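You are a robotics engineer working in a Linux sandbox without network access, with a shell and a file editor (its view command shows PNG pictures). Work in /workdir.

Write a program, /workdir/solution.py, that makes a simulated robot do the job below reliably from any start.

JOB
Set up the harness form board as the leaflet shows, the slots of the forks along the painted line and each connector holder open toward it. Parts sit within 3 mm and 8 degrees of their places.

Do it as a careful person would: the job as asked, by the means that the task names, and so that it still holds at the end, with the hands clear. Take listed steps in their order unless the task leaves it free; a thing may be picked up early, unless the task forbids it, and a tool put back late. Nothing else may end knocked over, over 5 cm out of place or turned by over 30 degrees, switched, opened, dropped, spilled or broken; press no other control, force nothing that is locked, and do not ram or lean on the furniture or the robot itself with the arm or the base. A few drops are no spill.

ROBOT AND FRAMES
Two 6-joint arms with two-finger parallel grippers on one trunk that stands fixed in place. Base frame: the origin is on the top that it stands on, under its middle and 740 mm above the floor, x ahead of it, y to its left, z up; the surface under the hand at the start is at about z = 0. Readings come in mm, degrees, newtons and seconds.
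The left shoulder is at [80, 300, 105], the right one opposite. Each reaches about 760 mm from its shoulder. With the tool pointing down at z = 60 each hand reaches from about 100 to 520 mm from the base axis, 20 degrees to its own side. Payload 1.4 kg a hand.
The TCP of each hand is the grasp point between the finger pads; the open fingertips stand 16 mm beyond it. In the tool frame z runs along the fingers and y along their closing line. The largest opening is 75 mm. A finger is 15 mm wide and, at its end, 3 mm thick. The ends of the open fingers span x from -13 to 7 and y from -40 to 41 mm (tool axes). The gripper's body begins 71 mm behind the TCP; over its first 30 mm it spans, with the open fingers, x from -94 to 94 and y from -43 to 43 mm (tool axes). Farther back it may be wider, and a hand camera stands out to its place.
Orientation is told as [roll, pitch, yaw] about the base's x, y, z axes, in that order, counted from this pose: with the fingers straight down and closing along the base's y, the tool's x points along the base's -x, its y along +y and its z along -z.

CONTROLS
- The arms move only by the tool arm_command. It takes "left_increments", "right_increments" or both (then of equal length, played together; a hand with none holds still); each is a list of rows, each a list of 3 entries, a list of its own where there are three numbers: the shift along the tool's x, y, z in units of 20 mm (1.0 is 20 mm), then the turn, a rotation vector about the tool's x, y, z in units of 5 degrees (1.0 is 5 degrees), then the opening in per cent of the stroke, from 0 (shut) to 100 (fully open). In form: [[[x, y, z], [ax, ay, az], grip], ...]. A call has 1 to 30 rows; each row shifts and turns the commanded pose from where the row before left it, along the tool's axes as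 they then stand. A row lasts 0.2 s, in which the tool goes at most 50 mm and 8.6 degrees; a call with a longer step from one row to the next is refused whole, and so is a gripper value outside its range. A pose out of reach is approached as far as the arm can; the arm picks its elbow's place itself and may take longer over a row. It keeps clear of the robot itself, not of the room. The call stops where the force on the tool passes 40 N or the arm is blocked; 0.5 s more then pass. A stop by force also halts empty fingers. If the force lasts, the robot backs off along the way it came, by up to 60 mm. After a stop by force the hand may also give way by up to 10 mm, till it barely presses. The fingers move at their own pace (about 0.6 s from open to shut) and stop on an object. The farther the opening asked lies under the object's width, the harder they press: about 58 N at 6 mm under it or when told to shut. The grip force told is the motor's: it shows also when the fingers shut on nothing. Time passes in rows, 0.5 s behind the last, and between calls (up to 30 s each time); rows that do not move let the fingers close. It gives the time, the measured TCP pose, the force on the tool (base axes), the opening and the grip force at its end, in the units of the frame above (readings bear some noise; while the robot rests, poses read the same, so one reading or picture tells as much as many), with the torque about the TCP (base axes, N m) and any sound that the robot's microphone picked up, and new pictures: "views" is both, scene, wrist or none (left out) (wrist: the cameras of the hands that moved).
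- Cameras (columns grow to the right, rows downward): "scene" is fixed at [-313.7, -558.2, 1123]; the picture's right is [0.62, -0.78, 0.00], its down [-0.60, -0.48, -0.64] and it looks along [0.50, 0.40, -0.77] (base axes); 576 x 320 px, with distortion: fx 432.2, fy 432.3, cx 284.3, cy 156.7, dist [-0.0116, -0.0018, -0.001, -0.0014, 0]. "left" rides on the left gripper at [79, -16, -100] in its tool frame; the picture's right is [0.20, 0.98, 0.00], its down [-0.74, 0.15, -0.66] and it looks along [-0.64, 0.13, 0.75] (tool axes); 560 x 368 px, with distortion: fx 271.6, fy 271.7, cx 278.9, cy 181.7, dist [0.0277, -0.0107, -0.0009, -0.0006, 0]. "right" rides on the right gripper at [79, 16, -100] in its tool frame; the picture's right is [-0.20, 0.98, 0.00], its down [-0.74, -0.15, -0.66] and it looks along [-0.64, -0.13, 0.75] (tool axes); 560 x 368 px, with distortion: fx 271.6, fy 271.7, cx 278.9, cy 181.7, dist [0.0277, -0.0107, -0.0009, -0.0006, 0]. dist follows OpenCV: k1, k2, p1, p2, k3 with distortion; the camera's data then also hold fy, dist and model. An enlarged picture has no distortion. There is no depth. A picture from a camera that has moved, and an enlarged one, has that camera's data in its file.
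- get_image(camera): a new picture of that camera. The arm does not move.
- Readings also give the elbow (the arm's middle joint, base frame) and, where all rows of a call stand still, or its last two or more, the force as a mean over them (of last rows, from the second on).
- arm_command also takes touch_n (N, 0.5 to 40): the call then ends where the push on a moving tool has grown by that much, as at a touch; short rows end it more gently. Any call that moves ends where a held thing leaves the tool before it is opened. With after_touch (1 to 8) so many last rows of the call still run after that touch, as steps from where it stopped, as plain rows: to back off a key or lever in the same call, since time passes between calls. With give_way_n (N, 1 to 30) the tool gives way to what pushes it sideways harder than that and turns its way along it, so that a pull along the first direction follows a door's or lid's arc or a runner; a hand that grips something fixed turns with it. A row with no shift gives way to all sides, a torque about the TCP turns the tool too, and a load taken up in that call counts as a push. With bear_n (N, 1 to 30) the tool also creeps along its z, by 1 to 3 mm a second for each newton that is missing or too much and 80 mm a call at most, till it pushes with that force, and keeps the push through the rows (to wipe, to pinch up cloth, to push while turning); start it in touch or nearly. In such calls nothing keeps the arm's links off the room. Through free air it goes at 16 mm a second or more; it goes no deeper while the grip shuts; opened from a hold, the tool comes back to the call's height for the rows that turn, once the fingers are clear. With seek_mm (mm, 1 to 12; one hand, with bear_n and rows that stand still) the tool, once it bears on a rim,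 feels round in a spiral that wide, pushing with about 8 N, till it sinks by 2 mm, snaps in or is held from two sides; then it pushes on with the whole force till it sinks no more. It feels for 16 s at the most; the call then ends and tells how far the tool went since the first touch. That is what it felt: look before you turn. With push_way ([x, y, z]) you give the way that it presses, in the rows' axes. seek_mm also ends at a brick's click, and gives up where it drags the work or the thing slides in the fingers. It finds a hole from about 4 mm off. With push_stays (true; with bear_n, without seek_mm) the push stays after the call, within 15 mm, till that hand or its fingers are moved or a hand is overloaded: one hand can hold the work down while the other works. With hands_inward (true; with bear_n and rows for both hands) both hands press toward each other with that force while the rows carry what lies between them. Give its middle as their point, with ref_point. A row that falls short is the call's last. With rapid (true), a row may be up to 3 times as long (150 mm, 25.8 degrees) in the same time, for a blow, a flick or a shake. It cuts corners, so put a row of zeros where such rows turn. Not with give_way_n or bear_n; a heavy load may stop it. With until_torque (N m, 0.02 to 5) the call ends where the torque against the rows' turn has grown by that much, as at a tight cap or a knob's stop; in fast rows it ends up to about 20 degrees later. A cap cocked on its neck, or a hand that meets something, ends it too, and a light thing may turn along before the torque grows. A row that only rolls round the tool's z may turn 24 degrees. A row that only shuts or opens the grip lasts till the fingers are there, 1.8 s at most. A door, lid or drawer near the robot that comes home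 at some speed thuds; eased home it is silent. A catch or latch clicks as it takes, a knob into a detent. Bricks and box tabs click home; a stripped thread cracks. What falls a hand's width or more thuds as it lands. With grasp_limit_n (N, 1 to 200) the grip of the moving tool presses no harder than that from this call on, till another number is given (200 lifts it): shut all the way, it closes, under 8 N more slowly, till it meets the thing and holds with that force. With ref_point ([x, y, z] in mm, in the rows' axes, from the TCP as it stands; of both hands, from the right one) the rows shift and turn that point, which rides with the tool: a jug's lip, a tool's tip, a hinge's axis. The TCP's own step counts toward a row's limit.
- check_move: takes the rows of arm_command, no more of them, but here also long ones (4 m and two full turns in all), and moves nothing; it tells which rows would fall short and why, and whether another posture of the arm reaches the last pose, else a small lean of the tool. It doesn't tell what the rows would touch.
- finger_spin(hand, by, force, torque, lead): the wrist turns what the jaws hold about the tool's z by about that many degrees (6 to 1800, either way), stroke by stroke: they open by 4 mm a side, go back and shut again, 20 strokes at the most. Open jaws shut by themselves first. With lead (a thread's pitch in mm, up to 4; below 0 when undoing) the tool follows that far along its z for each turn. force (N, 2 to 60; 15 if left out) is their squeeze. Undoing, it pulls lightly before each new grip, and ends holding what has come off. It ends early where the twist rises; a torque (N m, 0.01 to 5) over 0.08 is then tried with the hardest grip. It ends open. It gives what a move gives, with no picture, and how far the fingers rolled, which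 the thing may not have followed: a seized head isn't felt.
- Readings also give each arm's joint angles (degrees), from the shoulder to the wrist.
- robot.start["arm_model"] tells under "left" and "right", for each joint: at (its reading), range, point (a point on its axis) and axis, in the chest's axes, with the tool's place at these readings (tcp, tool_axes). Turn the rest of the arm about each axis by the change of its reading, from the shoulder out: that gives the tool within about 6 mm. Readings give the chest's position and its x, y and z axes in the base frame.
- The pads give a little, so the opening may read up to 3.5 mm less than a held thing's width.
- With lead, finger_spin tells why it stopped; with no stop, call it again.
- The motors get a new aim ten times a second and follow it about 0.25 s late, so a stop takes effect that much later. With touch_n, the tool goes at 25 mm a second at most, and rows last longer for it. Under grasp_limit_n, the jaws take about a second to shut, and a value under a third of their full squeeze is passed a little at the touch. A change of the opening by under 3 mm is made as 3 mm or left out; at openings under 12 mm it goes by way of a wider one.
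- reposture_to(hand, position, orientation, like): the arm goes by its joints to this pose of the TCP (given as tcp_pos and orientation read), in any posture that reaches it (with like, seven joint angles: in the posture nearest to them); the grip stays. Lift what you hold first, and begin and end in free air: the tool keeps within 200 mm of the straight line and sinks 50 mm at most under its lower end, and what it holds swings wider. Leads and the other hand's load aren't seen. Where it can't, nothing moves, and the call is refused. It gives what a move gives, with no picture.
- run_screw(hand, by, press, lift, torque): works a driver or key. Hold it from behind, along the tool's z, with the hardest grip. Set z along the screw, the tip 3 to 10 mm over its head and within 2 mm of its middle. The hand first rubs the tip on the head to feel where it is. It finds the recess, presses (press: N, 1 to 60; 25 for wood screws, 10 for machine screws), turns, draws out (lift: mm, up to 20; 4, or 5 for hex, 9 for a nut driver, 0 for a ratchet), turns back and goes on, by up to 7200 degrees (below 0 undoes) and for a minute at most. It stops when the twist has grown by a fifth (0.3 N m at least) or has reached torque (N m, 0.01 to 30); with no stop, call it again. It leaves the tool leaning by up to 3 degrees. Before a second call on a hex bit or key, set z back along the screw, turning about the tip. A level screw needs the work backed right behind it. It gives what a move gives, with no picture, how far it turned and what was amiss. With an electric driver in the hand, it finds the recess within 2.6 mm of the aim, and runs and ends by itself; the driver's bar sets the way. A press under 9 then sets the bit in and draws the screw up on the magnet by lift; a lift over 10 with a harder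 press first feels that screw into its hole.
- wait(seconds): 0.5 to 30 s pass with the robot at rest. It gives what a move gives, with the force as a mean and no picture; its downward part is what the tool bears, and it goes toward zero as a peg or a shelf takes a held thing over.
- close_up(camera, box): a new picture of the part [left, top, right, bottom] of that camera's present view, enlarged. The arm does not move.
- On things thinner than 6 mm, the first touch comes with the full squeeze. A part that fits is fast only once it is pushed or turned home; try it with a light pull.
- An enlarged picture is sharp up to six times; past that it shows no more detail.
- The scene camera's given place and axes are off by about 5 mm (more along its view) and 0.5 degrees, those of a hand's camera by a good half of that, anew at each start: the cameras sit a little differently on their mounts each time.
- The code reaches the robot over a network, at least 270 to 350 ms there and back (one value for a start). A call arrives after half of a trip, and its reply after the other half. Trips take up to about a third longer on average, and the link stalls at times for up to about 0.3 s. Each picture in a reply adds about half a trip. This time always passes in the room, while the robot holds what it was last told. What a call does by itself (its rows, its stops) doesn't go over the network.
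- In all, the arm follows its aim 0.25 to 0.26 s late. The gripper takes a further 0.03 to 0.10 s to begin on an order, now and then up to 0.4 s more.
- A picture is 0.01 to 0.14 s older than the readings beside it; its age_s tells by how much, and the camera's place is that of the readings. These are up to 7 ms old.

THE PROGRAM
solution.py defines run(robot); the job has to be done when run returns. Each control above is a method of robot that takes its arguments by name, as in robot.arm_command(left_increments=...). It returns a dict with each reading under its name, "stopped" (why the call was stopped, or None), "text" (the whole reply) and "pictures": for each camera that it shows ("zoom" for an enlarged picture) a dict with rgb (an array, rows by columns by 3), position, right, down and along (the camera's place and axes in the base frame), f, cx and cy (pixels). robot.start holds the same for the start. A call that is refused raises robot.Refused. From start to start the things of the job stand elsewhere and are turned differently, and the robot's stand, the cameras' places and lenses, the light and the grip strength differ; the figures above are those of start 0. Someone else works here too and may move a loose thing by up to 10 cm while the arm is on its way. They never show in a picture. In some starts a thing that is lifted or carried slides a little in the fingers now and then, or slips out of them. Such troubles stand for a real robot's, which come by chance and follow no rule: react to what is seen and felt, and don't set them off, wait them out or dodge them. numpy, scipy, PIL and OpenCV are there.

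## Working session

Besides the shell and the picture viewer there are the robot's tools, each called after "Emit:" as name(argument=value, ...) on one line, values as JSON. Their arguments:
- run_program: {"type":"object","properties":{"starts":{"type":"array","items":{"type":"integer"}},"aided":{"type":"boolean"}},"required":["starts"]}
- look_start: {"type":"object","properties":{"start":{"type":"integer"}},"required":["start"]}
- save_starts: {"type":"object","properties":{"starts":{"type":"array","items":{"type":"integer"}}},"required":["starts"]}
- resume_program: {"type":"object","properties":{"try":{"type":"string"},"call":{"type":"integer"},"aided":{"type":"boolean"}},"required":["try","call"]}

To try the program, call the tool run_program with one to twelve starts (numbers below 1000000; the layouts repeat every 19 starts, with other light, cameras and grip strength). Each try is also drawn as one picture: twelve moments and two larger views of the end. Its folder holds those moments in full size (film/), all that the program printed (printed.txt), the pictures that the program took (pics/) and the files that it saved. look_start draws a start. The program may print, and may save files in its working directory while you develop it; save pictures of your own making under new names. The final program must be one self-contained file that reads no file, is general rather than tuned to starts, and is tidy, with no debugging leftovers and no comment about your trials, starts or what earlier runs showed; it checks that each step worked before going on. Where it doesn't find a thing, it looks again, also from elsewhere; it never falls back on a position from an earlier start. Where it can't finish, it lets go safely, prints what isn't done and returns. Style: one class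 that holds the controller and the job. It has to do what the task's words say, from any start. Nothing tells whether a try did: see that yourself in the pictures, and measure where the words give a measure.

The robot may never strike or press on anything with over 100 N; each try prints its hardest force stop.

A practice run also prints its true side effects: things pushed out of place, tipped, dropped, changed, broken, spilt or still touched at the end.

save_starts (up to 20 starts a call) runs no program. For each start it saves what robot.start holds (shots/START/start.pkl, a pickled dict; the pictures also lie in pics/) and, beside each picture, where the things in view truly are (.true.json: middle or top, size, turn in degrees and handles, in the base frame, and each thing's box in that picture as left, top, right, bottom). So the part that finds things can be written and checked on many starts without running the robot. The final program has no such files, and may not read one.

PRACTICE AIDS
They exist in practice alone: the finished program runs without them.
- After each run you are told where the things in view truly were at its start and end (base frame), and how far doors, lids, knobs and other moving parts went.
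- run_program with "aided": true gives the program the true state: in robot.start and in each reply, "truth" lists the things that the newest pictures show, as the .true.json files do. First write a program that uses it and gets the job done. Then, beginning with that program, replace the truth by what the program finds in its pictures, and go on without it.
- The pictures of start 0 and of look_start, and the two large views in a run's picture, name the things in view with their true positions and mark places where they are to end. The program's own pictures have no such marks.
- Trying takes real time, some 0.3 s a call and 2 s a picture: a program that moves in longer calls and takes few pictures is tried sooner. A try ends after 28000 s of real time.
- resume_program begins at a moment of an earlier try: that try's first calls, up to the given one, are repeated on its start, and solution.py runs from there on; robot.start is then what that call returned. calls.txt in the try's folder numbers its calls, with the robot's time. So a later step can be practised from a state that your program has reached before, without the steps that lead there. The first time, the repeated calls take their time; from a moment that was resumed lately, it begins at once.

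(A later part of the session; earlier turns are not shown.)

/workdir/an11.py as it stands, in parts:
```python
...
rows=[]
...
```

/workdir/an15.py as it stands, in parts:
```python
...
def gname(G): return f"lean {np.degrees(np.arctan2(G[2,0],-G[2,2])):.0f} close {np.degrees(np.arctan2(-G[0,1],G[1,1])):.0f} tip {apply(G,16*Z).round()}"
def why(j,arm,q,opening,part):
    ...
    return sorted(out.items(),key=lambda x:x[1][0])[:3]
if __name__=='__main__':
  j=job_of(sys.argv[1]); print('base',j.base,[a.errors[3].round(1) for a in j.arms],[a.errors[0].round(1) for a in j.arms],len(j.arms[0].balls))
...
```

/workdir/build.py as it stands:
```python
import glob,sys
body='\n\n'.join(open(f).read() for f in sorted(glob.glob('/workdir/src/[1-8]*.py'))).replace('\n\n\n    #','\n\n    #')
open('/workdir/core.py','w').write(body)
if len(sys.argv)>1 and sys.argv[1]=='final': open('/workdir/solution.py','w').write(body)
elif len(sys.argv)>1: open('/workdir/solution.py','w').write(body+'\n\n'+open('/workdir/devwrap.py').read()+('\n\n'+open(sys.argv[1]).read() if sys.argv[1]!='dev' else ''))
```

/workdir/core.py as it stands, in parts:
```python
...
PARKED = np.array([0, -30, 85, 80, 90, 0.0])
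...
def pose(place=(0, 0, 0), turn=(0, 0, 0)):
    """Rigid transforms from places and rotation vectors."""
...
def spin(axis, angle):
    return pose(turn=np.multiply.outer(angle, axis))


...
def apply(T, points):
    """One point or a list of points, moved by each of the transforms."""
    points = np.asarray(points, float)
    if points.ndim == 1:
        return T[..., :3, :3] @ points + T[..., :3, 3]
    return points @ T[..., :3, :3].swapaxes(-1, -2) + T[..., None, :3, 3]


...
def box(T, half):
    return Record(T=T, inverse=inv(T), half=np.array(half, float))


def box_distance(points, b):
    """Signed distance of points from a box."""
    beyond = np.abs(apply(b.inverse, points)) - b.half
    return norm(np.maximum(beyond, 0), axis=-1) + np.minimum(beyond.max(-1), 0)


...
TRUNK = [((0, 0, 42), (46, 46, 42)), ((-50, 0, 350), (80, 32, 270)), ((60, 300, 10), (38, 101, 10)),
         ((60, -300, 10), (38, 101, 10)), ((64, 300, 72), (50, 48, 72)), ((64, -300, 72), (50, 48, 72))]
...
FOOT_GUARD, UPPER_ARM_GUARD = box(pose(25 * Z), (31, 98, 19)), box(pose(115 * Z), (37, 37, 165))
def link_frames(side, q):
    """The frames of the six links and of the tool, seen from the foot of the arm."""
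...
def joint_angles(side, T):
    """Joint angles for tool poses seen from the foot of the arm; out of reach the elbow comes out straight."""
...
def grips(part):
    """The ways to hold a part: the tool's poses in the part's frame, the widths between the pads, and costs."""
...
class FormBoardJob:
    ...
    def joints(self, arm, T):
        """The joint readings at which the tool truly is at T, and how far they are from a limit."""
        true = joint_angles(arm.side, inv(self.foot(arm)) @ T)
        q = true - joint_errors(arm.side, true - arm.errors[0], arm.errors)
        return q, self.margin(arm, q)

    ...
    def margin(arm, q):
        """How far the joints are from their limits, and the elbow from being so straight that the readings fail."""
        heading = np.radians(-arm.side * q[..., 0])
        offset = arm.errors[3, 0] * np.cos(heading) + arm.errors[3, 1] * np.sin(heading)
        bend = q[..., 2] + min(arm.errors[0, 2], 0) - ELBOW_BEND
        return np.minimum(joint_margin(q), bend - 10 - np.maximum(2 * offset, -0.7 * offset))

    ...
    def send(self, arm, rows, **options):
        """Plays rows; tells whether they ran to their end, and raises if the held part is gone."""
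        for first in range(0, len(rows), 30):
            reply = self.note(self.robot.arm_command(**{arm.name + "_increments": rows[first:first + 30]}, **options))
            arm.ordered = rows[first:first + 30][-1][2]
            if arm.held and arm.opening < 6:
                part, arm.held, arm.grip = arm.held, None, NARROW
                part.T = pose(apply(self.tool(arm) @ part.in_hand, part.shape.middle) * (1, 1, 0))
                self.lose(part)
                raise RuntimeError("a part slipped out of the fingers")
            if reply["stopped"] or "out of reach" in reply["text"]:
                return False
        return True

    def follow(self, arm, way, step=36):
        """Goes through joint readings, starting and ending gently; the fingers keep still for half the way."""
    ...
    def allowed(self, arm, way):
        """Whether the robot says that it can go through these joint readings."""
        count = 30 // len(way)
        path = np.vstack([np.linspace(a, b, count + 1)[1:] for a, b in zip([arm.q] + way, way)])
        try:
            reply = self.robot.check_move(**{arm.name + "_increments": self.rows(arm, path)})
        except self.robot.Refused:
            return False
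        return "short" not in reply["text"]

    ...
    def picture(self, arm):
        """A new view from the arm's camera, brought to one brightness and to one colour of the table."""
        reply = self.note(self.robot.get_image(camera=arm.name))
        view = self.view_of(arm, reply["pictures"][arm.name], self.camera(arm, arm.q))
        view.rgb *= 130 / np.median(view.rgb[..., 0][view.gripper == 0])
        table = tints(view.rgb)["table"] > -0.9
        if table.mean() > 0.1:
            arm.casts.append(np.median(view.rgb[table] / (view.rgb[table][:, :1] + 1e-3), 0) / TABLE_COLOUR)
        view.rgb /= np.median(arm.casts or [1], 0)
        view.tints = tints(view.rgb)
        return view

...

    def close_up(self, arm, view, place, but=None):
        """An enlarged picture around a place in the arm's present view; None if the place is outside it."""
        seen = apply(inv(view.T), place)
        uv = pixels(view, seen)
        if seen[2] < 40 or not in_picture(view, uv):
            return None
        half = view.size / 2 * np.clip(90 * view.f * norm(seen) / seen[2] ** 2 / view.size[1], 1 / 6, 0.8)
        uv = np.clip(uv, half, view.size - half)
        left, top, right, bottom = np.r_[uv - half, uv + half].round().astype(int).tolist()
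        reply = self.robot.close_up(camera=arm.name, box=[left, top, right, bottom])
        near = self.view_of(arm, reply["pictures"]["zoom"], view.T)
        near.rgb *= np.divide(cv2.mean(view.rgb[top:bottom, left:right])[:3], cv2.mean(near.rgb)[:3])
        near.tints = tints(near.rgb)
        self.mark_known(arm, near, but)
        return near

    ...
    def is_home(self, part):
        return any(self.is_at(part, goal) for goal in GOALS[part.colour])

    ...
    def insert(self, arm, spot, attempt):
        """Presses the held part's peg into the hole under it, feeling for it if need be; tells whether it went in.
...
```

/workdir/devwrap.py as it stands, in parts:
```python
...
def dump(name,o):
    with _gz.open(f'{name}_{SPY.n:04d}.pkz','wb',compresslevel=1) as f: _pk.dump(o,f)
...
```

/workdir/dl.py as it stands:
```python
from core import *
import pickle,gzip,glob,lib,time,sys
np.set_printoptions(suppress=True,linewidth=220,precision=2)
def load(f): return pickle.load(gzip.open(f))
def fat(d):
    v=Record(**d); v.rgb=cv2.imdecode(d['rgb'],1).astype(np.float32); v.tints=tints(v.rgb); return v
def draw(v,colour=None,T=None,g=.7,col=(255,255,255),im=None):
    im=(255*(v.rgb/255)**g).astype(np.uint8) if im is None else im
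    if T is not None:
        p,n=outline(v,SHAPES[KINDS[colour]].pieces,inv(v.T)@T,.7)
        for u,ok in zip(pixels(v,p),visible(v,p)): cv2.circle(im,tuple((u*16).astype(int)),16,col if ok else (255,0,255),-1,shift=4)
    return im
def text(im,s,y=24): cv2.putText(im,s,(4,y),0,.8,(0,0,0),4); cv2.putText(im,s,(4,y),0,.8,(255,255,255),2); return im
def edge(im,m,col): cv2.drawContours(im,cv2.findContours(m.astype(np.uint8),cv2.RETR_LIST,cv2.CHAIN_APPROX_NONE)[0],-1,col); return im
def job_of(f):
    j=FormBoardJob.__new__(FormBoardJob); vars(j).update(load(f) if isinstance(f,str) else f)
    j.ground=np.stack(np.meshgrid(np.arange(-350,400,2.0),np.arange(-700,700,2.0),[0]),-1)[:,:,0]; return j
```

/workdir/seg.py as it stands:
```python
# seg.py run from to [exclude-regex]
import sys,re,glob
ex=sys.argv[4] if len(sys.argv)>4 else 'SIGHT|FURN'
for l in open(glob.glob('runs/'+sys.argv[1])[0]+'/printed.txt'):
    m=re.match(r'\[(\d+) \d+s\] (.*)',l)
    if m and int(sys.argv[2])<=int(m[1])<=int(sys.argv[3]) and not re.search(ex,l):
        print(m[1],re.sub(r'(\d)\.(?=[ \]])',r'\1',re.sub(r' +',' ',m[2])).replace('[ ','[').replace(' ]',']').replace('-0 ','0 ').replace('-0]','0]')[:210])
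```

```bash
cd /workdir && python seg.py 026_start5025 0 700 'glide|SIGHT|FURN|PRESS|HELD|FINGERS|RELEASE|TAKE|BLOB|INSERT True' | cut -c1-230 | grep -E 'green|NUDGE|CHECK|REPLY|NOWAY|DETOUR' | head -50; python an15.py $(ls runs/026_start5025/state* | head -1) green; awk '{print $4}' runs/025_start5025/calls.txt | sed 's/arm_command/a/;s/check_move/c/;s/get_image/g/;s/close_up/z/' | tr -d '\n' | fold -w 200
```

```text
32 ID green at [-167.4 -233.9 29.1] tilt 1.0 yaw -57.6 | err [-10 -8.6 7.1] dtilt 1.0 dyaw -1.0 doubt 0.32 lead 0.25 0 dist 429 0.6s
92 ID green at [-154.6 -226.4 22.4] tilt 0.3 yaw -55.7 | err [2.8 -1 0.4] dtilt 0.3 dyaw 0.8 doubt 0.22 lead 0.25 0 dist 394 0.4s
92 LOSE green [-169 -236 26]
114 NEXT green 0.9s ('blue at [170.8 -131.8 7.9] tilt 90.0 yaw -91.4 up [1 0 0] | err [-0.4 0 -0.1] dtilt -0.0', array([-70., 156]))
137 NEXT green 0.6s None
137 NUDGE ('green',) {'by_dragging': False}
141 ID green at [-157 -225.6 22.1] tilt 1.3 yaw -56.5 | err [0.4 -0.2 0.1] dtilt 1.3 dyaw 0.0 doubt 0.17 lead 0.25 0 dist 247 0.4s
141 NEXT green 0.6s None
141 NUDGE ('green',) {'by_dragging': True}
141 NEXT green 0.6s None
141 NUDGE ('green',) {'by_dragging': False}
145 ID green at [-157.3 -224.8 22.7] tilt 1.4 yaw -56.4 | err [0.1 0.6 0.7] dtilt 1.4 dyaw 0.1 doubt 0.28 lead 0.25 0 dist 246 0.4s
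145 NEXT green 0.2s ('green at [-156.5 -225.9 21.3] tilt 0.0 yaw -56.4 | err [0.9 -0.5 -0.7] dtilt 0.0 dyaw 0.1', array([70., -156]))
145 PLAN green 0.2s 62 ['right lean 30 close 180 tip [6 0 23] -> [70 -156 5] up']
149 ID green at [-156.8 -225.7 23.3] tilt 0.3 yaw -56.4 | err [0.6 -0.3 1.3] dtilt 0.3 dyaw 0.1 doubt 0.24 lead 0.25 0 dist 196 0.4s
149 PLAN green 0.2s 60 ['right lean 30 close 180 tip [6 0 23] -> [70 -156 5] up']
152 REPLY ["right hand out of reach, approached as far as the arm can: row 1 (row 1: the arm would meet the robot's body; short by 7.0 mm and 0.0 degrees)"]
155 NEXT green 0.5s None
155 NUDGE ('green',) {'by_dragging': True}
166 ID green at [-181.1 -195.3 17.5] tilt 90.4 yaw 146.3 up [1 0 -0.01] | err [-0.7 0.1 1.5] dtilt 0.4 doubt 0.10 lead 0.25 0 dist 239 0.4s
166 NEXT green 0.3s None
166 NUDGE ('green',) {'by_dragging': False}
170 ID green at [-181 -195.2 17] tilt 90.6 yaw 123.2 up [1 0 -0.01] | err [-0.6 0.2 1] dtilt 0.6 doubt 0.12 lead 0.25 0 dist 245 0.3s
170 NEXT green 0.3s None
170 NUDGE ('green',) {'by_dragging': True}
181 ID green at [-168.9 -172.6 16.9] tilt 90.6 yaw 122.1 up [1 0 -0.01] | err [-0.5 0.6 0.9] dtilt 0.6 doubt 0.12 lead 0.25 0 dist 237 0.4s
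181 NUDGE ('red',) {'by_dragging': False}
452 NEXT green 1.7s ('green at [-167.8 -172.4 15.8] tilt 90.0 yaw -148.0 up [1 0 0] | err [0.6 0.8 -0.2] dtilt 0.0', array([70., -156]))
452 PLAN green 1.4s 146 ['right lean -90 close 180 tip [-11 0 33] -> [227 -260 16] bed']
456 ID green at [-167.5 -172.9 16.4] tilt 88.9 yaw -95.6 up [1 0.02 0.02] | err [0.9 0.2 0.4] dtilt -1.1 doubt 0.39 lead 0.25 0 dist 176 0.4s
456 PLAN green 1.3s 146 ['right lean -90 close 180 tip [-11 0 33] -> [226 -259 16] bed']
476 ID green at [220.5 -281.2 17.3] tilt 88.8 yaw 53.3 up [1 0.01 0.02] | err [0.9 -0.4 1.3] dtilt -1.2 doubt 0.36 lead 0.25 0 dist 175 0.4s
476 NEXT green 0.4s ('green at [220.2 -281.7 15.8] tilt 90.0 yaw -36.6 up [1 0 0] | err [0.6 -0.9 -0.2] dtilt 0.0', array([70., -156]))
476 PLAN green 0.4s 97 ['right lean -55 close 180 tip [-9 0 27] -> [0 -156 5] up']
480 ID green at [220.1 -279.8 17.6] tilt 90.6 yaw -80.4 up [1 0.01 -0.01] | err [0.5 1 1.6] dtilt 0.6 doubt 0.16 lead 0.25 0 dist 186 0.3s
480 PLAN green 0.3s 96 ['right lean -55 close 180 tip [-9 0 27] -> [0 -156 5] up']
501 ID green at [-1.4 -155.3 26.8] tilt 0.7 yaw 179.7 | err [-1.2 0.8 -0.2] dtilt 0.7 dyaw 0.2 doubt 0.21 lead 0.25 0 dist 163 0.4s
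501 NEXT green 0.2s ('green at [0 -156 26.5] tilt 0.0 yaw 180.0 | err [0.3 0.1 -0.5] dtilt 0.0 dyaw 0.6', array([70., -156]))
501 PLAN green 0.2s 39 ['right lean 0 close 180 tip [0 0 22] -> [70 -156 5] up']
505 ID green at [0 -155.8 27.5] tilt 0.4 yaw 180.0 | err [0.2 0.3 0.5] dtilt 0.4 dyaw 0.5 doubt 0.21 lead 0.25 0 dist 191 0.4s
505 PLAN green 0.2s 35 ['right lean 0 close 180 tip [0 0 22] -> [70 -156 5] up']
527 ID green at [69.9 -155.6 27.7] tilt 0.4 yaw 90.3 | err [-0.1 0.9 0.7] dtilt 0.4 dyaw -0.2 doubt 0.14 lead 0.25 0 dist 189 0.4s
538 ID green at [66.1 -156 27.3] tilt 0.2 yaw 89.0 | err [-4 0.4 0.3] dtilt 0.2 dyaw -1.4 doubt 0.24 lead 0.25 0 dist 493 0.4s
base [-320.88    3.24    5.15] [array([ 20.6,   3.4, -11.2,   0. ,  -1.6,  -0. ]), array([ 0.4, -2.5, -0.6, -0.1, -0.7, -0. ])] [array([ 0.3,  1.8, -0.9,  5.6, -0.6,  0.1]), array([-0. , -0.5,  0.5, -0.9, -1.6, -2.4])] 61
green [-157. -225.   21.] left reachable 101 of 1278
   lean 35 close 90 tip [-0. -6. 18.] [ 69.  62.  43.  65.  54. 100.] 9.3 [('part6', (-8.3, 53)), ('part10', (-4.9, 2)), ('sup1', (-3.7, 45))]
   lean 35 close 90 tip [-0. -6. 14.] [ 69.  62.  44.  64.  54. 100.] 10.2 [('part6', (-8.4, 53)), ('sup1', (-7.7, 45)), ('part10', (-4.9, 2))]
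   lean -55 close -90 tip [-0. -1. 26.] [ 70.  59.  44.  59.  35. -73.] 11.7 [('sup1', (-8.7, 57)), ('part6', (-5.4, 59)), ('part10', (-0.6, 24))]
   lean 35 close 90 tip [-0. -3. 19.] [68. 62. 43. 65. 54. 99.] 9.0 [('part6', (-10.3, 45)), ('sup1', (-2.9, 42)), ('part10', (-2.1, 2))]
   lean 40 close 90 tip [-0. -3. 23.] [67. 62. 46. 62. 49. 99.] 11.3 [('part6', (-10.5, 45)), ('sup1', (-8.0, 45)), ('part10', (-2.1, 2))]
   lean -55 close -90 tip [-0. -4. 24.] [ 70.  59.  45.  58.  35. -73.] 12.5 [('sup1', (-10.7, 57)), ('part6', (-8.1, 59)), ('part10', (-2.9, 24))]
green [-157. -225.   21.] right reachable 237 of 1278
   lean 25 close 90 tip [-0. -1. 26.] [ 32.   4. 131.  72.  90.   5.] 16.5 [('part6', (-3.9, 45)), ('part10', (-0.8, 2)), ('armguard', (0.8, 57))]
   lean 20 close 90 tip [-0. -1. 26.] [ 32.  -2. 134.  70.  90.   5.] 18.4 [('armguard', (-4.9, 57)), ('part10', (-0.9, 2)), ('part6', (5.1, 45))]
   lean 20 close 90 tip [-0. -1. 22.] [ 32.  -1. 134.  69.  90.   5.] 19.4 [('armguard', (-5.6, 57)), ('part10', (-0.9, 2)), ('part6', (1.6, 45))]
   lean 25 close 90 tip [-0. -2. 22.] [ 32.   4. 132.  71.  90.   5.] 17.3 [('part6', (-5.7, 45)), ('part10', (-2.0, 2)), ('armguard', (-0.6, 57))]
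   lean 25 close 90 tip [-0. -5. 17.] [ 32.   4. 133.  69.  90.   5.] 18.8 [('part6', (-6.0, 45)), ('part10', (-4.1, 2)), ('armguard', (-3.0, 57))]
   lean 25 close 90 tip [-0. -5. 13.] [ 32.   5. 134.  68.  90.   5.] 19.8 [('part6', (-6.0, 45)), ('part10', (-4.1, 2)), ('armguard', (-3.4, 57))]
aaagagaagagacagcagcagcagzcagcacagcagcagcagcagcagzzzcagcacagzcagzzcagcacagcagzcagzzcagzaaaaaaacagzaaaagzaaagzccagzaaaaaaacagzaaaaaagzcagzcagzaaaaaacaaaaaacagzzcagzcaaaaaacagzcagzaaaaaaacagzaaaaaagzcaca
gzaaaaaaacaagzaaaaagzaaagzcagzaaaaaaacagzaaagzaaagzcagzaaaaaaacagzaaaaaaagzaaagzcacagzaaaaaaacagzaaagzaaagzcagzaaaaaaaacagzaaagzaaagzcagzaaaaaaacagzaaaagzaaagzcagzaaaaaaacagzaaagzaaagzcagzaaaaaaacagza
aaagzaaagzcagzaaaaaaaacagzaaagzaaagzcagzaaaaaaacagzaaagzaaagzcagzaaaaaaacagzaaaagzaaagzcagzaaaaaaacagzaaaagzaaagzcagzaaaaaaacagzaaagzaaagzcagzaaaaaaacagzaaaaagzaaagzcagzaaaaaaacagzaaagzaaagzcagzaaaaaa
acagzcagzaaaagzaaagzcagzaaaaaaacagzaaaagzaaagzcagzaaaaaaacagzaaaaaagzaaagzcagzaaaaaaacagzaaagzaaagzcagzaaaaaaacagzaaaaaagzaaagzcagzaaaaaaacagzaaagzaaagzcagzaaaaaaacagzaaaaagzaaagzcagzaaaaaaacagzaaagza
aagzcagzaaaaaaacagzaaagzaaagzcagzaaaaaaacagzaaaagzaaagzcagzaaaaaaacagzaaagzaaagzcagzaaaaaaaacagzaaaagzaaagzcagzaaaaaaacagzaaagzaaagzcagzaaaaaaacagzaaagzaaagzcagzaaaaaaacagzaaaaaagzaaagzcagzaaaaaaacagz
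aaagzaaagzcacagzaaaaaaacagzaaagzaaagzcagzaaaaaaacagzaaaagzaaagzcagzaaaaaaacagzaaaaaaagzaaagzcaagzaaaaaaacagzaaaaagzaaagzcacagzzzzcagzzzcacagzcacagzcacagzaaaaaaacagzaaaagzaaagzcacagzzzcagzzzzzzzca
```

```bash
cd /workdir && ls runs/025_start5025/pics | sed -n 300,312p; python - <<'E'
import glob,cv2,numpy as np
fs=sorted(glob.glob('/workdir/runs/025_start5025/pics/*zoom*.png'),key=lambda f:int(f.split('/')[-1].split('_')[0]))
print(len(fs))
sel=fs[48:180:2][:64]
ims=[]
for f in sel:
    im=cv2.resize(cv2.imread(f),(196,129)); cv2.putText(im,f.split('/')[-1][:10],(2,12),0,.45,(255,255,255),1); ims.append(im)
while len(ims)%8: ims.append(ims[0]*0)
cv2.imwrite('/workdir/tmp/m.png',np.vstack([np.hstack(ims[i:i+8]) for i in range(0,len(ims),8)]))
E
```

```text
213_zoom.png
224_right.json
224_right.png
225_zoom.json
225_zoom.png
232_right.json
232_right.png
234_zoom.json
234_zoom.png
239_left.json
239_left.png
240_zoom.json
240_zoom.png
190
```

View /workdir/tmp/m.png

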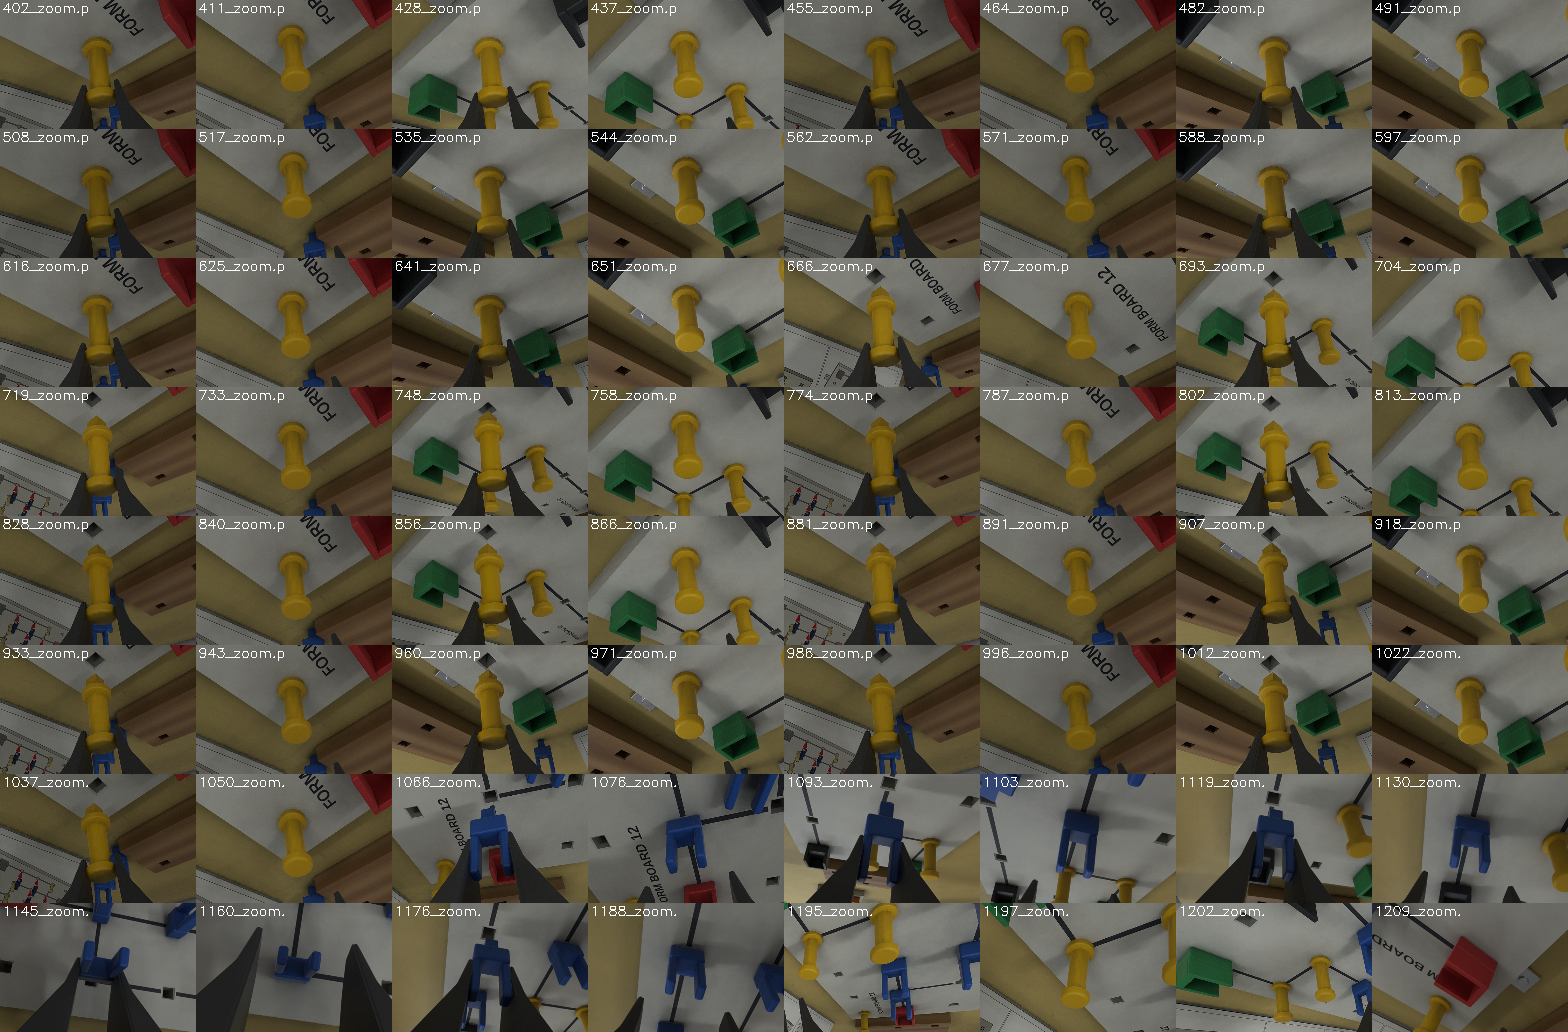

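```bash
cd /workdir && cat > an16.py <<'E'
from dl import *
import re
for r in sorted(glob.glob('runs/02[1-6]_*'))+sorted(glob.glob('runs/019_*')):
    fs=sorted(glob.glob(r+'/state_*'))
    if not fs: continue
    d=load(fs[-1]); txt=open(r+'/printed.txt').read()
    ids=[(m[1],np.array(m[2].split(),float)) for m in re.finditer(r'ID (\w+) at \[([^\]]*)\].*doubt 0\.[0-5]',txt)]
    ph=[]
    for m in re.finditer(r'\[(\d+) \d+s\] BLOB \w+ (\w+) \[([^\]]*)\] (\w+)',txt):
        p=np.array(m[3].split(),float)
        if min([norm(p-q) for c,q in ids if c==m[2]]+[999])>60: ph.append(f'{m[1]}:{m[2]}{p[:2].astype(int).tolist()}{m[4][0]}')
    print(r[5:],'end suspects',[(s.colour,s.place[:2].round().tolist()) for s in d['suspects']],'phantoms',*ph[:8],len(ph))
E
python an16.py | cut -c1-330
```

```text
021_start117 end suspects [] phantoms 139:green[-378, -159]F 283:green[-369, -1]F 357:green[-372, -56]F 3
021_start122 end suspects [('green', [-375.0, -306.0]), ('green', [-370.0, -376.0]), ('green', [-340.0, -160.0])] phantoms 175:green[-375, -306]F 190:green[-370, -376]F 427:green[-340, -160]F 3
021_start123 end suspects [('green', [-376.0, -380.0]), ('green', [-372.0, -157.0])] phantoms 111:green[-352, -136]F 111:green[-357, -229]T 171:green[-345, -140]F 171:green[-347, -226]T 172:green[-366, -272]T 211:green[-348, -137]F 211:green[-347, -223]T 212:green[-365, -269]T 16
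021_start124 end suspects [] phantoms 45:yellow[-176, 395]F 318:green[-377, 338]F 2
021_start125 end suspects [('green', [-375.0, -549.0])] phantoms 84:yellow[272, -327]T 95:green[-375, -549]F 2
021_start126 end suspects [('black', [-353.0, -434.0]), ('green', [-376.0, -430.0]), ('green', [-376.0, -514.0]), ('green', [-377.0, -237.0])] phantoms 80:green[-375, -237]F 80:green[-373, -404]F 201:green[-366, -451]F 206:black[-353, -434]F 206:green[-376, -430]F 346:green[-369, -509]F 453:green[-376, -514]F 457:green[-377, -23
021_start127 end suspects [('green', [-379.0, 201.0])] phantoms 21:green[-379, 201]F 38:yellow[229, 424]F 167:black[-95, 4]F 3
021_start129 end suspects [('green', [-376.0, -284.0])] phantoms 173:green[-376, -284]F 1
021_start130 end suspects [('green', [-373.0, -360.0])] phantoms 74:green[-379, -309]F 215:green[-373, -360]F 2
021_start132 end suspects [('green', [-376.0, -370.0])] phantoms 201:green[-376, -370]F 1
022_start0 end suspects [] phantoms 0
024_start133 end suspects [] phantoms 39:yellow[193, 472]F 1
024_start142 end suspects [] phantoms 69:blue[280, 308]T 158:blue[238, -245]F 168:blue[242, -243]F 3
024_start143 end suspects [] phantoms 45:yellow[-175, 374]F 1
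024_start149 end suspects [] phantoms 0
026_start5017 end suspects [] phantoms 38:yellow[142, 475]F 1
026_start5021 end suspects [] phantoms 0
026_start5025 end suspects [] phantoms 0
019_start100 end suspects [] phantoms 47:blue[-167, 425]F 1
019_start101 end suspects [('green', [-337.0, -169.0])] phantoms 65:blue[139, -84]F 491:green[-337, -169]F 2
019_start102 end suspects [('green', [-348.0, -3.0]), ('green', [-379.0, -87.0]), ('green', [-341.0, -464.0]), ('green', [-376.0, -159.0])] phantoms 231:green[-342, 57]F 231:green[-348, -3]T 232:green[-379, -87]F 315:green[-382, -478]F 315:green[-341, -464]F 412:green[-376, -159]F 6
019_start112 end suspects [('green', [-379.0, 237.0]), ('green', [-363.0, -468.0])] phantoms 21:green[-379, 237]F 24:green[-368, -90]F 108:green[-371, 91]F 225:green[-369, -510]F 314:green[-372, -470]F 314:green[-373, -535]F 339:green[-369, -484]F 345:green[-363, -468]F 8
019_start96 end suspects [('green', [-378.0, -546.0])] phantoms 86:green[-378, -546]F 1
019_start98 end suspects [('blue', [-105.0, -475.0]), ('blue', [-236.0, -542.0]), ('blue', [248.0, 248.0]), ('blue', [291.0, 323.0])] phantoms 49:blue[68, 270]F 185:green[-372, -152]F 403:green[-370, 65]F 470:green[-377, -60]F 507:blue[40, -48]F 513:blue[-38, -187]F 522:blue[41, -134]F 526:blue[-13, -120]F 45
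```

```bash
cd /workdir && ls x*.py an*.py; cat x5.py x6.py | head -70; ls runs/022_* runs/023_* | head -30; python - <<'E'
import sys; sys.path.insert(0,'/workdir')
from an15 import *
j=job_of('runs/026_start5021/state_0683.pkz')
for p in j.parts:
    if not j.is_home(p):
        tools,w,gc=grips(p); T=p.T@tools; arm=j.arms[0]
        for i in range(len(T)):
            n=gname(tools[i])
            if (p.colour=='blue' and n.startswith(('lean 5 close 180','lean 5 close -180','lean 5 close 0','lean 5 close -0')) and '31.' in n) or (p.colour=='yellow' and n.startswith('lean 85 close 11')):
                q,m=j.joints(arm,T[i]); print(n,q.round(),why(j,arm,q,w[i]+9,p),why(j,arm,q,w[i]+20,p))
E
```

```text
an1.py
an10.py
an11.py
an12.py
an13.py
an14.py
an15.py
an16.py
an2.py
an3.py
an4.py
an5.py
an6.py
an7.py
an8.py
an9.py
x1.py
x2.py
x3.py
x4.py
x5.py
x6.py
x7.py
LIMIT=3000
import re as _re
def own_room(arm,q,op):
    fr=true_frames(arm.side,q,np.zeros(3),np.zeros((5,6)))
    c=np.concatenate([apply(fr[6],arm.balls[:,:3]+op/2*arm.balls[:,4:]*Y)]+[apply(fr[l],[c]) for l,c,r in LINK_BALLS],1); r=np.r_[arm.balls[:,3],[b[2] for b in LINK_BALLS]]
    return np.min([box_distance(c,box(pose(m),h))-r for m,h in TRUNK],axis=(0,2)),(c[...,2]-r).min(1)
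def main(job):
    for arm in job.arms: job.follow(arm,[PARKED])
    R=np.random.default_rng(1); out=[]
    for k in range(700):
        arm=job.arms[k%2]; op=(13,50,50)[k%3]; arm.grip=op
        while True:
            n=400
            place=R.uniform((20,-120,10),(260,450,130),(n,3))*(1,arm.side,1)
            T=pose(place)@spin(Z,R.uniform(0,360,n))@spin(Y,180-R.uniform(0,55,n))@spin(Z,R.uniform(0,360,n))
            q=joint_angles(arm.side,pose((-60,-300*arm.side,0))@T)
            room,h=own_room(arm,q,op); ok=(job.margin(q,q)>3)&(room<-3)&(room>-15)&(h>0)
            if not ok.any(): continue
            g=q[ok][0]; s=g+R.normal(size=(300,6))*(10,10,10,10,10,10)
            room,h=own_room(arm,s,op); ok=(job.margin(s,s)>3)&(room>45)&(h>0)
            if not ok.any(): continue
            s=s[ok][np.argmin(norm(s[ok]-g,axis=1))]
            if own_room(arm,np.linspace(arm.q,s,20),op)[0].min()>40: break
        path=np.vstack([np.linspace(arm.q,s,9)[1:],np.linspace(s,g,23)[1:]])
        try: t=SPY._r.check_move(**{arm.name+'_increments':job.rows(arm,path)})['text']
        except SPY.Refused as e: continue
        out.append((arm.side,op,path,t))
    dump('self',dict(out=out,balls=[a.balls for a in job.arms]))
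def run(robot):
    global SPY,JOB
    SPY=Spy(robot)
    job=FormBoardJob.__new__(FormBoardJob); import glob
    vars(job).update(_pk.load(_gz.open(sorted(glob.glob('/workdir/runs/021_start123/state_*'))[-1]))); job.robot=SPY; JOB=job
    job.ground=np.stack(np.meshgrid(np.arange(-350,400,2.0),np.arange(-700,700,2.0),[0]),-1)[:,:,0]
    arm=job.arms[0]; job.parts=[]; job.suspects=[]
    r=job.note(SPY.wait(seconds=0.5)); print(r['text'])
    arm.grip=arm.opening; arm.ordered=arm.grip/.75
    sh=SHAPES['fork']; part=Record(colour='blue',shape=sh,T=pose((205,315,0),27*Z),lead=0,seen=None)
    def see(tag):
        r=job.note(SPY.wait(seconds=0.5))
        v=job.picture(arm); job.mark_known(arm,v); n=job.close_up(arm,v,job.middle(part),part); f=_identify(n,part,job.middle(part),job.supports())
        print(tag,'q',arm.q.round(1),'read',r['left_joint angles'],'F',arm.force,'M',r['left_moment'],'fork',apply(f.T,sh.middle).round(1),twist(f.T)[3:].round(1),f'{f.doubt:.2f}')
    q0=arm.q.copy(); see('start')
    for d in ((3,0,0,0,0,0),(8,0,0,0,0,0),(3,0,0,0,0,0),(0,0,0,0,0,0),(-3,0,0,0,0,0),(0,0,0,0,0,0),(0,-8,12,-4,0,0),(0,-16,26,-14,0,0),(0,-24,40,-26,0,0),(0,-16,26,-14,0,0),(0,-8,12,-4,0,0),(0,0,0,0,0,0)):
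        job.follow(arm,[q0+d],15); see(str(d))
runs/022_start0:
calls.txt
film
film.png
pics
printed.txt
self_0002.pkz
solution.py
state_0002.pkz

runs/023_start123:
calls.txt
film
film.png
pics
printed.txt
solution.py
lean 5 close -0 tip [-1.  0. 31.] [  3. -23. 142.  69.  90.  14.] [('armguard', (-13.1, 58)), ('rob4', (4.5, 59)), ('part5', (17.5, 45))] [('armguard', (-13.1, 58)), ('rob4', (4.5, 59)), ('part5', (16.5, 45))]
lean 5 close 180 tip [ 1. -0. 31.] [  38.  -58.  153.   85.   94. -131.] [('rob4', (-56.3, 21)), ('armguard', (-49.8, 52)), ('footguard', (23.7, 12))] [('rob4', (-55.3, 21)), ('armguard', (-49.8, 52)), ('footguard', (23.0, 12))]
lean 85 close 11 tip [-1. -0. 45.] [-44. -23. 145.  53.  86. -34.] [('armguard', (-1.5, 58)), ('sup0', (9.1, 2)), ('rob4', (10.7, 58))] [('armguard', (-1.5, 58)), ('sup0', (9.1, 2)), ('rob4', (10.7, 58))]
lean 85 close 11 tip [-5. -1. 45.] [-44. -23. 145.  52.  86. -34.] [('armguard', (-2.0, 58)), ('sup0', (5.6, 2)), ('rob4', (10.8, 58))] [('armguard', (-2.0, 58)), ('sup0', (5.6, 2)), ('rob4', (10.8, 58))]
lean 85 close 11 tip [-11.  -2.  44.] [-43. -22. 146.  51.  86. -34.] [('armguard', (-2.7, 58)), ('sup0', (-0.3, 2)), ('part0', (9.6, 21))] [('armguard', (-2.7, 58)), ('sup0', (-0.3, 2)), ('rob4', (11.0, 58))]
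```

```bash
cd /workdir && cat an11.py | head -40; cat > x8.py <<'E'
LIMIT=5000
def guard(arm,q,op):
    read=link_frames(arm.side,q); hand=arm.balls[:,:3]+op/2*arm.balls[:,4:]*Y
    c=apply(read[6],hand)
    g=np.minimum(box_distance(c,FOOT_GUARD),box_distance(apply(inv(read[1])@read[6],hand),UPPER_ARM_GUARD))
    g=np.minimum(g,np.min([box_distance(c+(60,300*arm.side,0),box(pose(m),h)) for m,h in TRUNK],0))
    return (g-arm.balls[:,3]).min(1),(c[...,2]-arm.balls[:,3]).min(1)
def main(job):
    for arm in job.arms: job.follow(arm,[PARKED])
    R=np.random.default_rng(2); out=[]
    for k in range(1500):
        arm=job.arms[k%2]; op=(35,50,13)[k%3]; arm.grip=op
        while True:
            n=400
            place=R.uniform((-20,-190,10),(190,190,100),(n,3))
            T=pose(place)@spin(Z,R.uniform(0,360,n))@spin(Y,180-R.uniform(0,45,n))@spin(Z,R.uniform(0,360,n))
            q=joint_angles(arm.side,T)
            room,h=guard(arm,q,op); ok=(job.margin(arm,q)>3)&(room<-15)&(room>-25)&(h>0)
            if not ok.any(): continue
            g=q[ok][0]; s=g+R.normal(size=(300,6))*(6,8,8,8,8,8)
            room,h=guard(arm,s,op); ok=(job.margin(arm,s)>3)&(room>25)&(h>0)
            if not ok.any(): continue
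            s=s[ok][np.argmin(norm(s[ok]-g,axis=1))]
            if guard(arm,np.linspace(arm.q,s,20),op)[0].min()>20: break
        path=np.vstack([np.linspace(arm.q,s,7)[1:],np.linspace(s,g,25)[1:]])
        try: t=SPY._r.check_move(**{arm.name+'_increments':job.rows(arm,path)})['text']
        except SPY.Refused as e: continue
        out.append((arm.side,op,path,t))
    dump('self',dict(out=out,balls=[a.balls for a in job.arms]))
E
python build.py x8.py
```

```text
from dl import *
rows=[]
for f in sorted(glob.glob('runs/01[89]_*/id_*')+glob.glob('runs/021_*/id_*')+glob.glob('runs/01[89]_*/held_*')+glob.glob('runs/021_*/held_*')):
    d=load(f)
    if d['truth'] is None or d['doubt']>.6: continue
    q=d['view']['q']; m=apply(d['T'],SHAPES[KINDS[d['colour']]].middle); e=m-d['truth']['w']
    if q[2]<50 and norm(d['view']['T'][:3,3]-m)<230: print(f[5:-4],q.round(),m.round(),e.round(1))
```

Emit:
run_program(starts=[0], aided=true)

```text
start 0: the program ran to its end; ended at 516 s after 1502 calls; force stops 0; side effects: none; picture: runs/027_start0/film.png
truly, at the start (base frame, mm): routing fork middle [324.0, 457.0, 31.0], turned -38.0 degrees; routing fork middle [575.0, 318.0, 31.0], turned 122.0 degrees; routing fork middle [362.0, -346.0, 31.0], turned 161.0 degrees; routing fork middle [182.0, -157.0, 31.0], turned 178.0 degrees; corner post middle [486.0, 377.0, 31.0], turned 143.0 degrees; corner post middle [294.0, 254.0, 31.0], turned -144.0 degrees; corner post middle [553.0, -262.0, 31.0], turned -25.0 degrees; red connector holder middle [454.0, 234.0, 22.0], turned -72.0 degrees; green connector holder middle [111.0, 30.0, 22.0], turned -19.0 degrees; black connector holder middle [451.0, -361.0, 22.0], turned -101.0 degrees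; peg block middle [349.0, 338.0, 11.0], turned -91.0 degrees; peg block middle [335.0, -252.0, 11.0], turned -91.0 degrees; orange fuse middle [319.0, -482.0, 25.0], turned -91.0 degrees; green fuse middle [269.0, -480.0, 25.0], turned -91.0 degrees; red fuse middle [318.0, -522.0, 25.0], turned -91.0 degrees; yellow fuse middle [219.0, -479.0, 25.0], turned -91.0 degrees
truly, at the end (base frame, mm): routing fork middle [324.0, 457.0, 31.0], turned -38.0 degrees; routing fork middle [575.0, 318.0, 31.0], turned 122.0 degrees; routing fork middle [362.0, -346.0, 31.0], turned 161.0 degrees; corner post middle [486.0, 377.0, 31.0], turned 143.0 degrees; corner post middle [294.0, 254.0, 31.0], turned -144.0 degrees; corner post middle [553.0, -262.0, 31.0], turned -25.0 degrees; red connector holder middle [454.0, 234.0, 22.0], turned -72.0 degrees; green connector holder middle [111.0, 30.0, 22.0], turned -19.0 degrees; black connector holder middle [451.0, -361.0, 22.0], turned -101.0 degrees; peg block middle [335.0, -252.0, 11.0], turned -91.0 degrees; peg block middle [349.0, 338.0, 11.0], turned -91.0 degrees; green fuse middle [269.0, -480.0, 25.0], turned -91.0 degrees; yellow fuse middle [219.0, -479.0, 25.0], turned -91.0 degrees; orange fuse middle [319.0, -482.0, 25.0], turned -91.0 degrees; green fuse middle [268.0, -520.0, 25.0], turned -91.0 degrees; yellow fuse middle [218.0, -519.0, 25.0], turned -91.0 degrees















































































































































































































































































































































































































































































































































































































































































































































































































































































































































































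









































































































































































































































































































































































































































































































































































































































































































































































































































































































































































































































































































































































































































































































































































































































































































































































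calls 2 pics 0 sim 6s real 374s (robot 3s)
```

```bash
cd /workdir && cat > an17.py <<'E'
from dl import *
import re,collections
D=load(glob.glob('runs/027_start0/self_*')[0]); B=D['balls']
def parts(side,q,op):
    b=B[side<0]; read=link_frames(side,q); hand=b[:,:3]+op/2*b[:,4:]*Y; c=apply(read[6],hand)
    return np.array([box_distance(c,FOOT_GUARD),box_distance(apply(inv(read[1])@read[6],hand),UPPER_ARM_GUARD),np.min([box_distance(c+(60,300*side,0),box(pose(m),h)) for m,h in TRUNK],0)])-b[:,3]
S=[]
for side,op,path,t in D['out']:
    m=re.search(r'rows? (\d+)',t) if 'short' in t else None
    first=int(m[1])-1 if m else 30
    S.append((side,op,path,first,t))
if __name__=='__main__':
    print(len(S),collections.Counter(re.sub(r'[\d.]+','#',re.sub(r'(\d+, )+','',s[4]))[:200] for s in S).most_common(5))
    g=collections.defaultdict(list)
    for side,op,path,first,t in S:
        if first<6: g['early'].append(0); continue
        P=parts(side,path[min(first,29)],op); k,i=np.unravel_index(P.argmin(),P.shape)
        g[(('foot','upper','trunk')[k],'finger' if i<48 else 'plate' if i<54 else 'motor' if i<57 else f'cam{i}','hit' if first<30 else 'free')].append(P.min())
    for k in sorted(g,key=str): print(k,len(g[k]),np.percentile(g[k],[0,10,50,90,100]).round())
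E
python an17.py
```

```text
1500 [("right hand would fall short: row # (row #: the arm would meet the robot's body; short by # mm and # degrees; no clear posture reaches the last pose from here)", 246), ("left hand would fall short: row # (row #: the arm would meet the robot's body; short by # mm and # degrees; no clear posture reaches the last pose from here)", 241), ('every row is in reach', 181), ("right hand would fall short: row # (row #: the arm would meet the robot's body; short by # mm and # degrees; no clear posture reaches the last pose from here; it does with the tool turned by [-#-#] de", 137), ("left hand would fall short: row # (row #: the arm would meet the robot's body; short by # mm and # degrees; no clear posture reaches the last pose from here; it does with the tool turned by [-#-#] deg", 129)]
('foot', 'finger', 'hit') 93 [-12.  -9.   0.  12.  19.]
('foot', 'plate', 'hit') 1 [1. 1. 1. 1. 1.]
('trunk', 'cam57', 'free') 4 [-20. -19. -19. -18. -17.]
('trunk', 'cam57', 'hit') 65 [-20. -16.  -8.   1.   6.]
('trunk', 'cam58', 'free') 17 [-25. -23. -20. -16. -15.]
('trunk', 'cam58', 'hit') 70 [-25. -20. -14.  -2.   3.]
('trunk', 'cam59', 'free') 5 [-24. -23. -21. -16. -15.]
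('trunk', 'cam59', 'hit') 11 [-21. -20. -15.  -9.  -9.]
('trunk', 'cam60', 'free') 2 [-18. -18. -17. -17. -17.]
('trunk', 'cam60', 'hit') 5 [-20. -19. -13.  -6.  -4.]
('trunk', 'finger', 'free') 28 [-22. -22. -18. -16. -15.]
('trunk', 'finger', 'hit') 115 [-25. -20. -14.   4.  13.]
('trunk', 'motor', 'free') 13 [-24. -22. -19. -18. -16.]
('trunk', 'motor', 'hit') 10 [-23. -21. -17.   2.  24.]
('trunk', 'plate', 'free') 5 [-25. -22. -19. -17. -17.]
('trunk', 'plate', 'hit') 71 [-24. -18. -13.  -7.   1.]
('upper', 'cam57', 'free') 11 [-20. -19. -16. -15. -15.]
('upper', 'cam57', 'hit') 271 [-21. -15.  -6.   1.   6.]
('upper', 'cam58', 'free') 12 [-20. -19. -17. -16. -15.]
('upper', 'cam58', 'hit') 121 [-23. -21. -12.  -4.  10.]
('upper', 'cam59', 'free') 7 [-23. -22. -17. -16. -15.]
('upper', 'cam59', 'hit') 10 [-16. -16. -14.  -7.  -5.]
('upper', 'cam60', 'free') 1 [-19. -19. -19. -19. -19.]
('upper', 'cam60', 'hit') 4 [-25. -24. -19. -14. -13.]
('upper', 'finger', 'free') 54 [-25. -22. -17. -15. -15.]
('upper', 'finger', 'hit') 374 [-23. -19. -12.  -3.  13.]
('upper', 'motor', 'free') 8 [-22. -22. -18. -15. -15.]
('upper', 'motor', 'hit') 9 [-21. -19. -14.  -6.  -5.]
('upper', 'plate', 'free') 14 [-23. -21. -16. -15. -15.]
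('upper', 'plate', 'hit') 88 [-24. -19. -15.  -7.   8.]
early 1 [0. 0. 0. 0. 0.]
```

```bash
cd /workdir && cat > an18.py <<'E'
from an17 import *
from scipy.optimize import least_squares
S=[s for s in S if s[3]>=7]
hit=np.array([s[3]<30 for s in S])
q=np.array([(s[2][s[3]-1]+s[2][s[3]])/2 if s[3]<30 else s[2][-1] for s in S]); side=np.array([s[0] for s in S]); op=np.array([s[1] for s in S])
F=link_frames(1,q)   # mirrored to the left arm
b=B[0]; print('cam',b[57:])
M=[F[6],inv(F[0])@F[6],inv(F[1])@F[6]]
def rbox(p,x):
    d=abs(p-x[:3])-np.abs(x[3:6]); return norm(np.maximum(d,0),axis=-1)+np.minimum(d.max(-1),0)-x[6]
X0=np.array([[0,0,15,31,98,15,5],[0,0,50,5,5,30,35],[0,0,0,2,25,2,33],[0,0,130,15,15,100,10],[0,0,264,2,25,2,33]],float); FR=[0,1,2,2,2]
def dist(x,full=False):
    o=x[:35].reshape(5,7); bb=b.copy(); bb[57:,:4]+=x[35:51].reshape(4,4); bb[:48,3]+=np.tile(np.repeat(x[51:59],3),2); bb[48:54,3]+=x[59]; bb[54:57,3]+=x[60]
    hand=bb[:,:3]+op[:,None,None]/2*bb[:,4:]*Y
    P=[np.einsum('nij,nkj->nki',m[:,:3,:3],hand)+m[:,None,:3,3] for m in M]
    d=np.array([rbox(P[f],oo)-bb[:,3] for f,oo in zip(FR,o)])
    return d if full else d.min((0,2))
x0=np.r_[X0.ravel(),np.zeros(26)]
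for wb in (30,.3):
    def res(x):
        d=dist(x); return np.r_[np.where(hit,d,np.minimum(d,0)),.15*(x-x0)[:35],wb*x[35:]]
    x=least_squares(res,x0,loss='soft_l1',f_scale=3,max_nfev=40).x
    d=dist(x); print(x[:35].reshape(5,7).round(),x[35:51].reshape(4,4).round(),x[51:].round(),sep='\n')
    print('hit',np.percentile(d[hit],[0,2,10,50,90,98,100]).round(1),'free',np.percentile(d[~hit],[0,2,10,50]).round(1))
    D=dist(x,True); print(np.bincount(D.min(2).argmin(0)[hit]))
    i=D.min(0).argmin(1)
    for n,m in (('finger',i<48),('plate',(i>=48)&(i<57)),('cam',i>=57)): print(n,(m&hit).sum(),np.percentile(d[m&hit],[2,10,50,90,98]).round(1))
E
time python an18.py
```

```text
cam [[  85.93  -16.16 -107.29   16.      0.  ]
 [  77.93  -16.16 -116.29   22.      0.  ]
 [  50.    -16.16 -120.     22.      0.  ]
 [  15.      0.   -115.     24.      0.  ]]
[[ -2.  -6.  32.  35. 109.  31.  -7.]
 [  0.  -1.  50.   5.   1.  30.  34.]
 [ -2.   2.  20.   1.  -0.  17.  42.]
 [  4.   4. 117.  19.  17. 113.   5.]
 [  0.  -0. 264.   2.  25.   2.  33.]]
[[ 0. -1.  0.  1.]
 [ 0. -0.  0.  0.]
 [ 0.  0.  0. -0.]
 [-0. -0.  0. -0.]]
[ 1. -0. -0. -0. -0. -0. -1. -4.  1. -0.]
hit [-16.1 -10.5  -5.3   0.4   5.4   9.7 131.9] free [-13.  -11.   -8.2  -1.2]
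[308  10 894 106]
finger 521 [-11.8  -7.5   0.1   6.9  11.8]
plate 274 [-6.7 -4.1  1.   5.3  8.3]
cam 523 [-7.2 -3.6  0.4  4.4  7.2]
[[ -3.  -6.  28.  30. 104.  28.  -3.]
 [ -2.  -0.  50.   3.   3.  30.  32.]
 [ -0.  -1.  18.   2.   0.  19.  36.]
 [ -1.  -1. 119.  14.   7. 111.  14.]
 [  0.   0. 264.   2.  25.   2.  33.]]
[[-16.   5. -12.   2.]
 [  3.  -4.   6.   4.]
 [ -1.   1.   0.  -5.]
 [ -2.  -0.  -0.  -1.]]
[ 5. -5. -2.  2. -1.  2. -5. -6.  5.  1.]
hit [-16.7  -8.9  -4.8   0.2   5.4  10.2 130.3] free [-8.2 -6.3 -4.2  0.6]
[304  10 901 103]
finger 431 [-10.9  -6.8   0.2   7.9  12.5]
plate 370 [-6.2 -4.4  0.2  5.4  9.7]
cam 517 [-6.6 -3.6  0.2  3.6  6.2]
real	4m10.970s
user	3m54.859s
sys	0m22.531s
```

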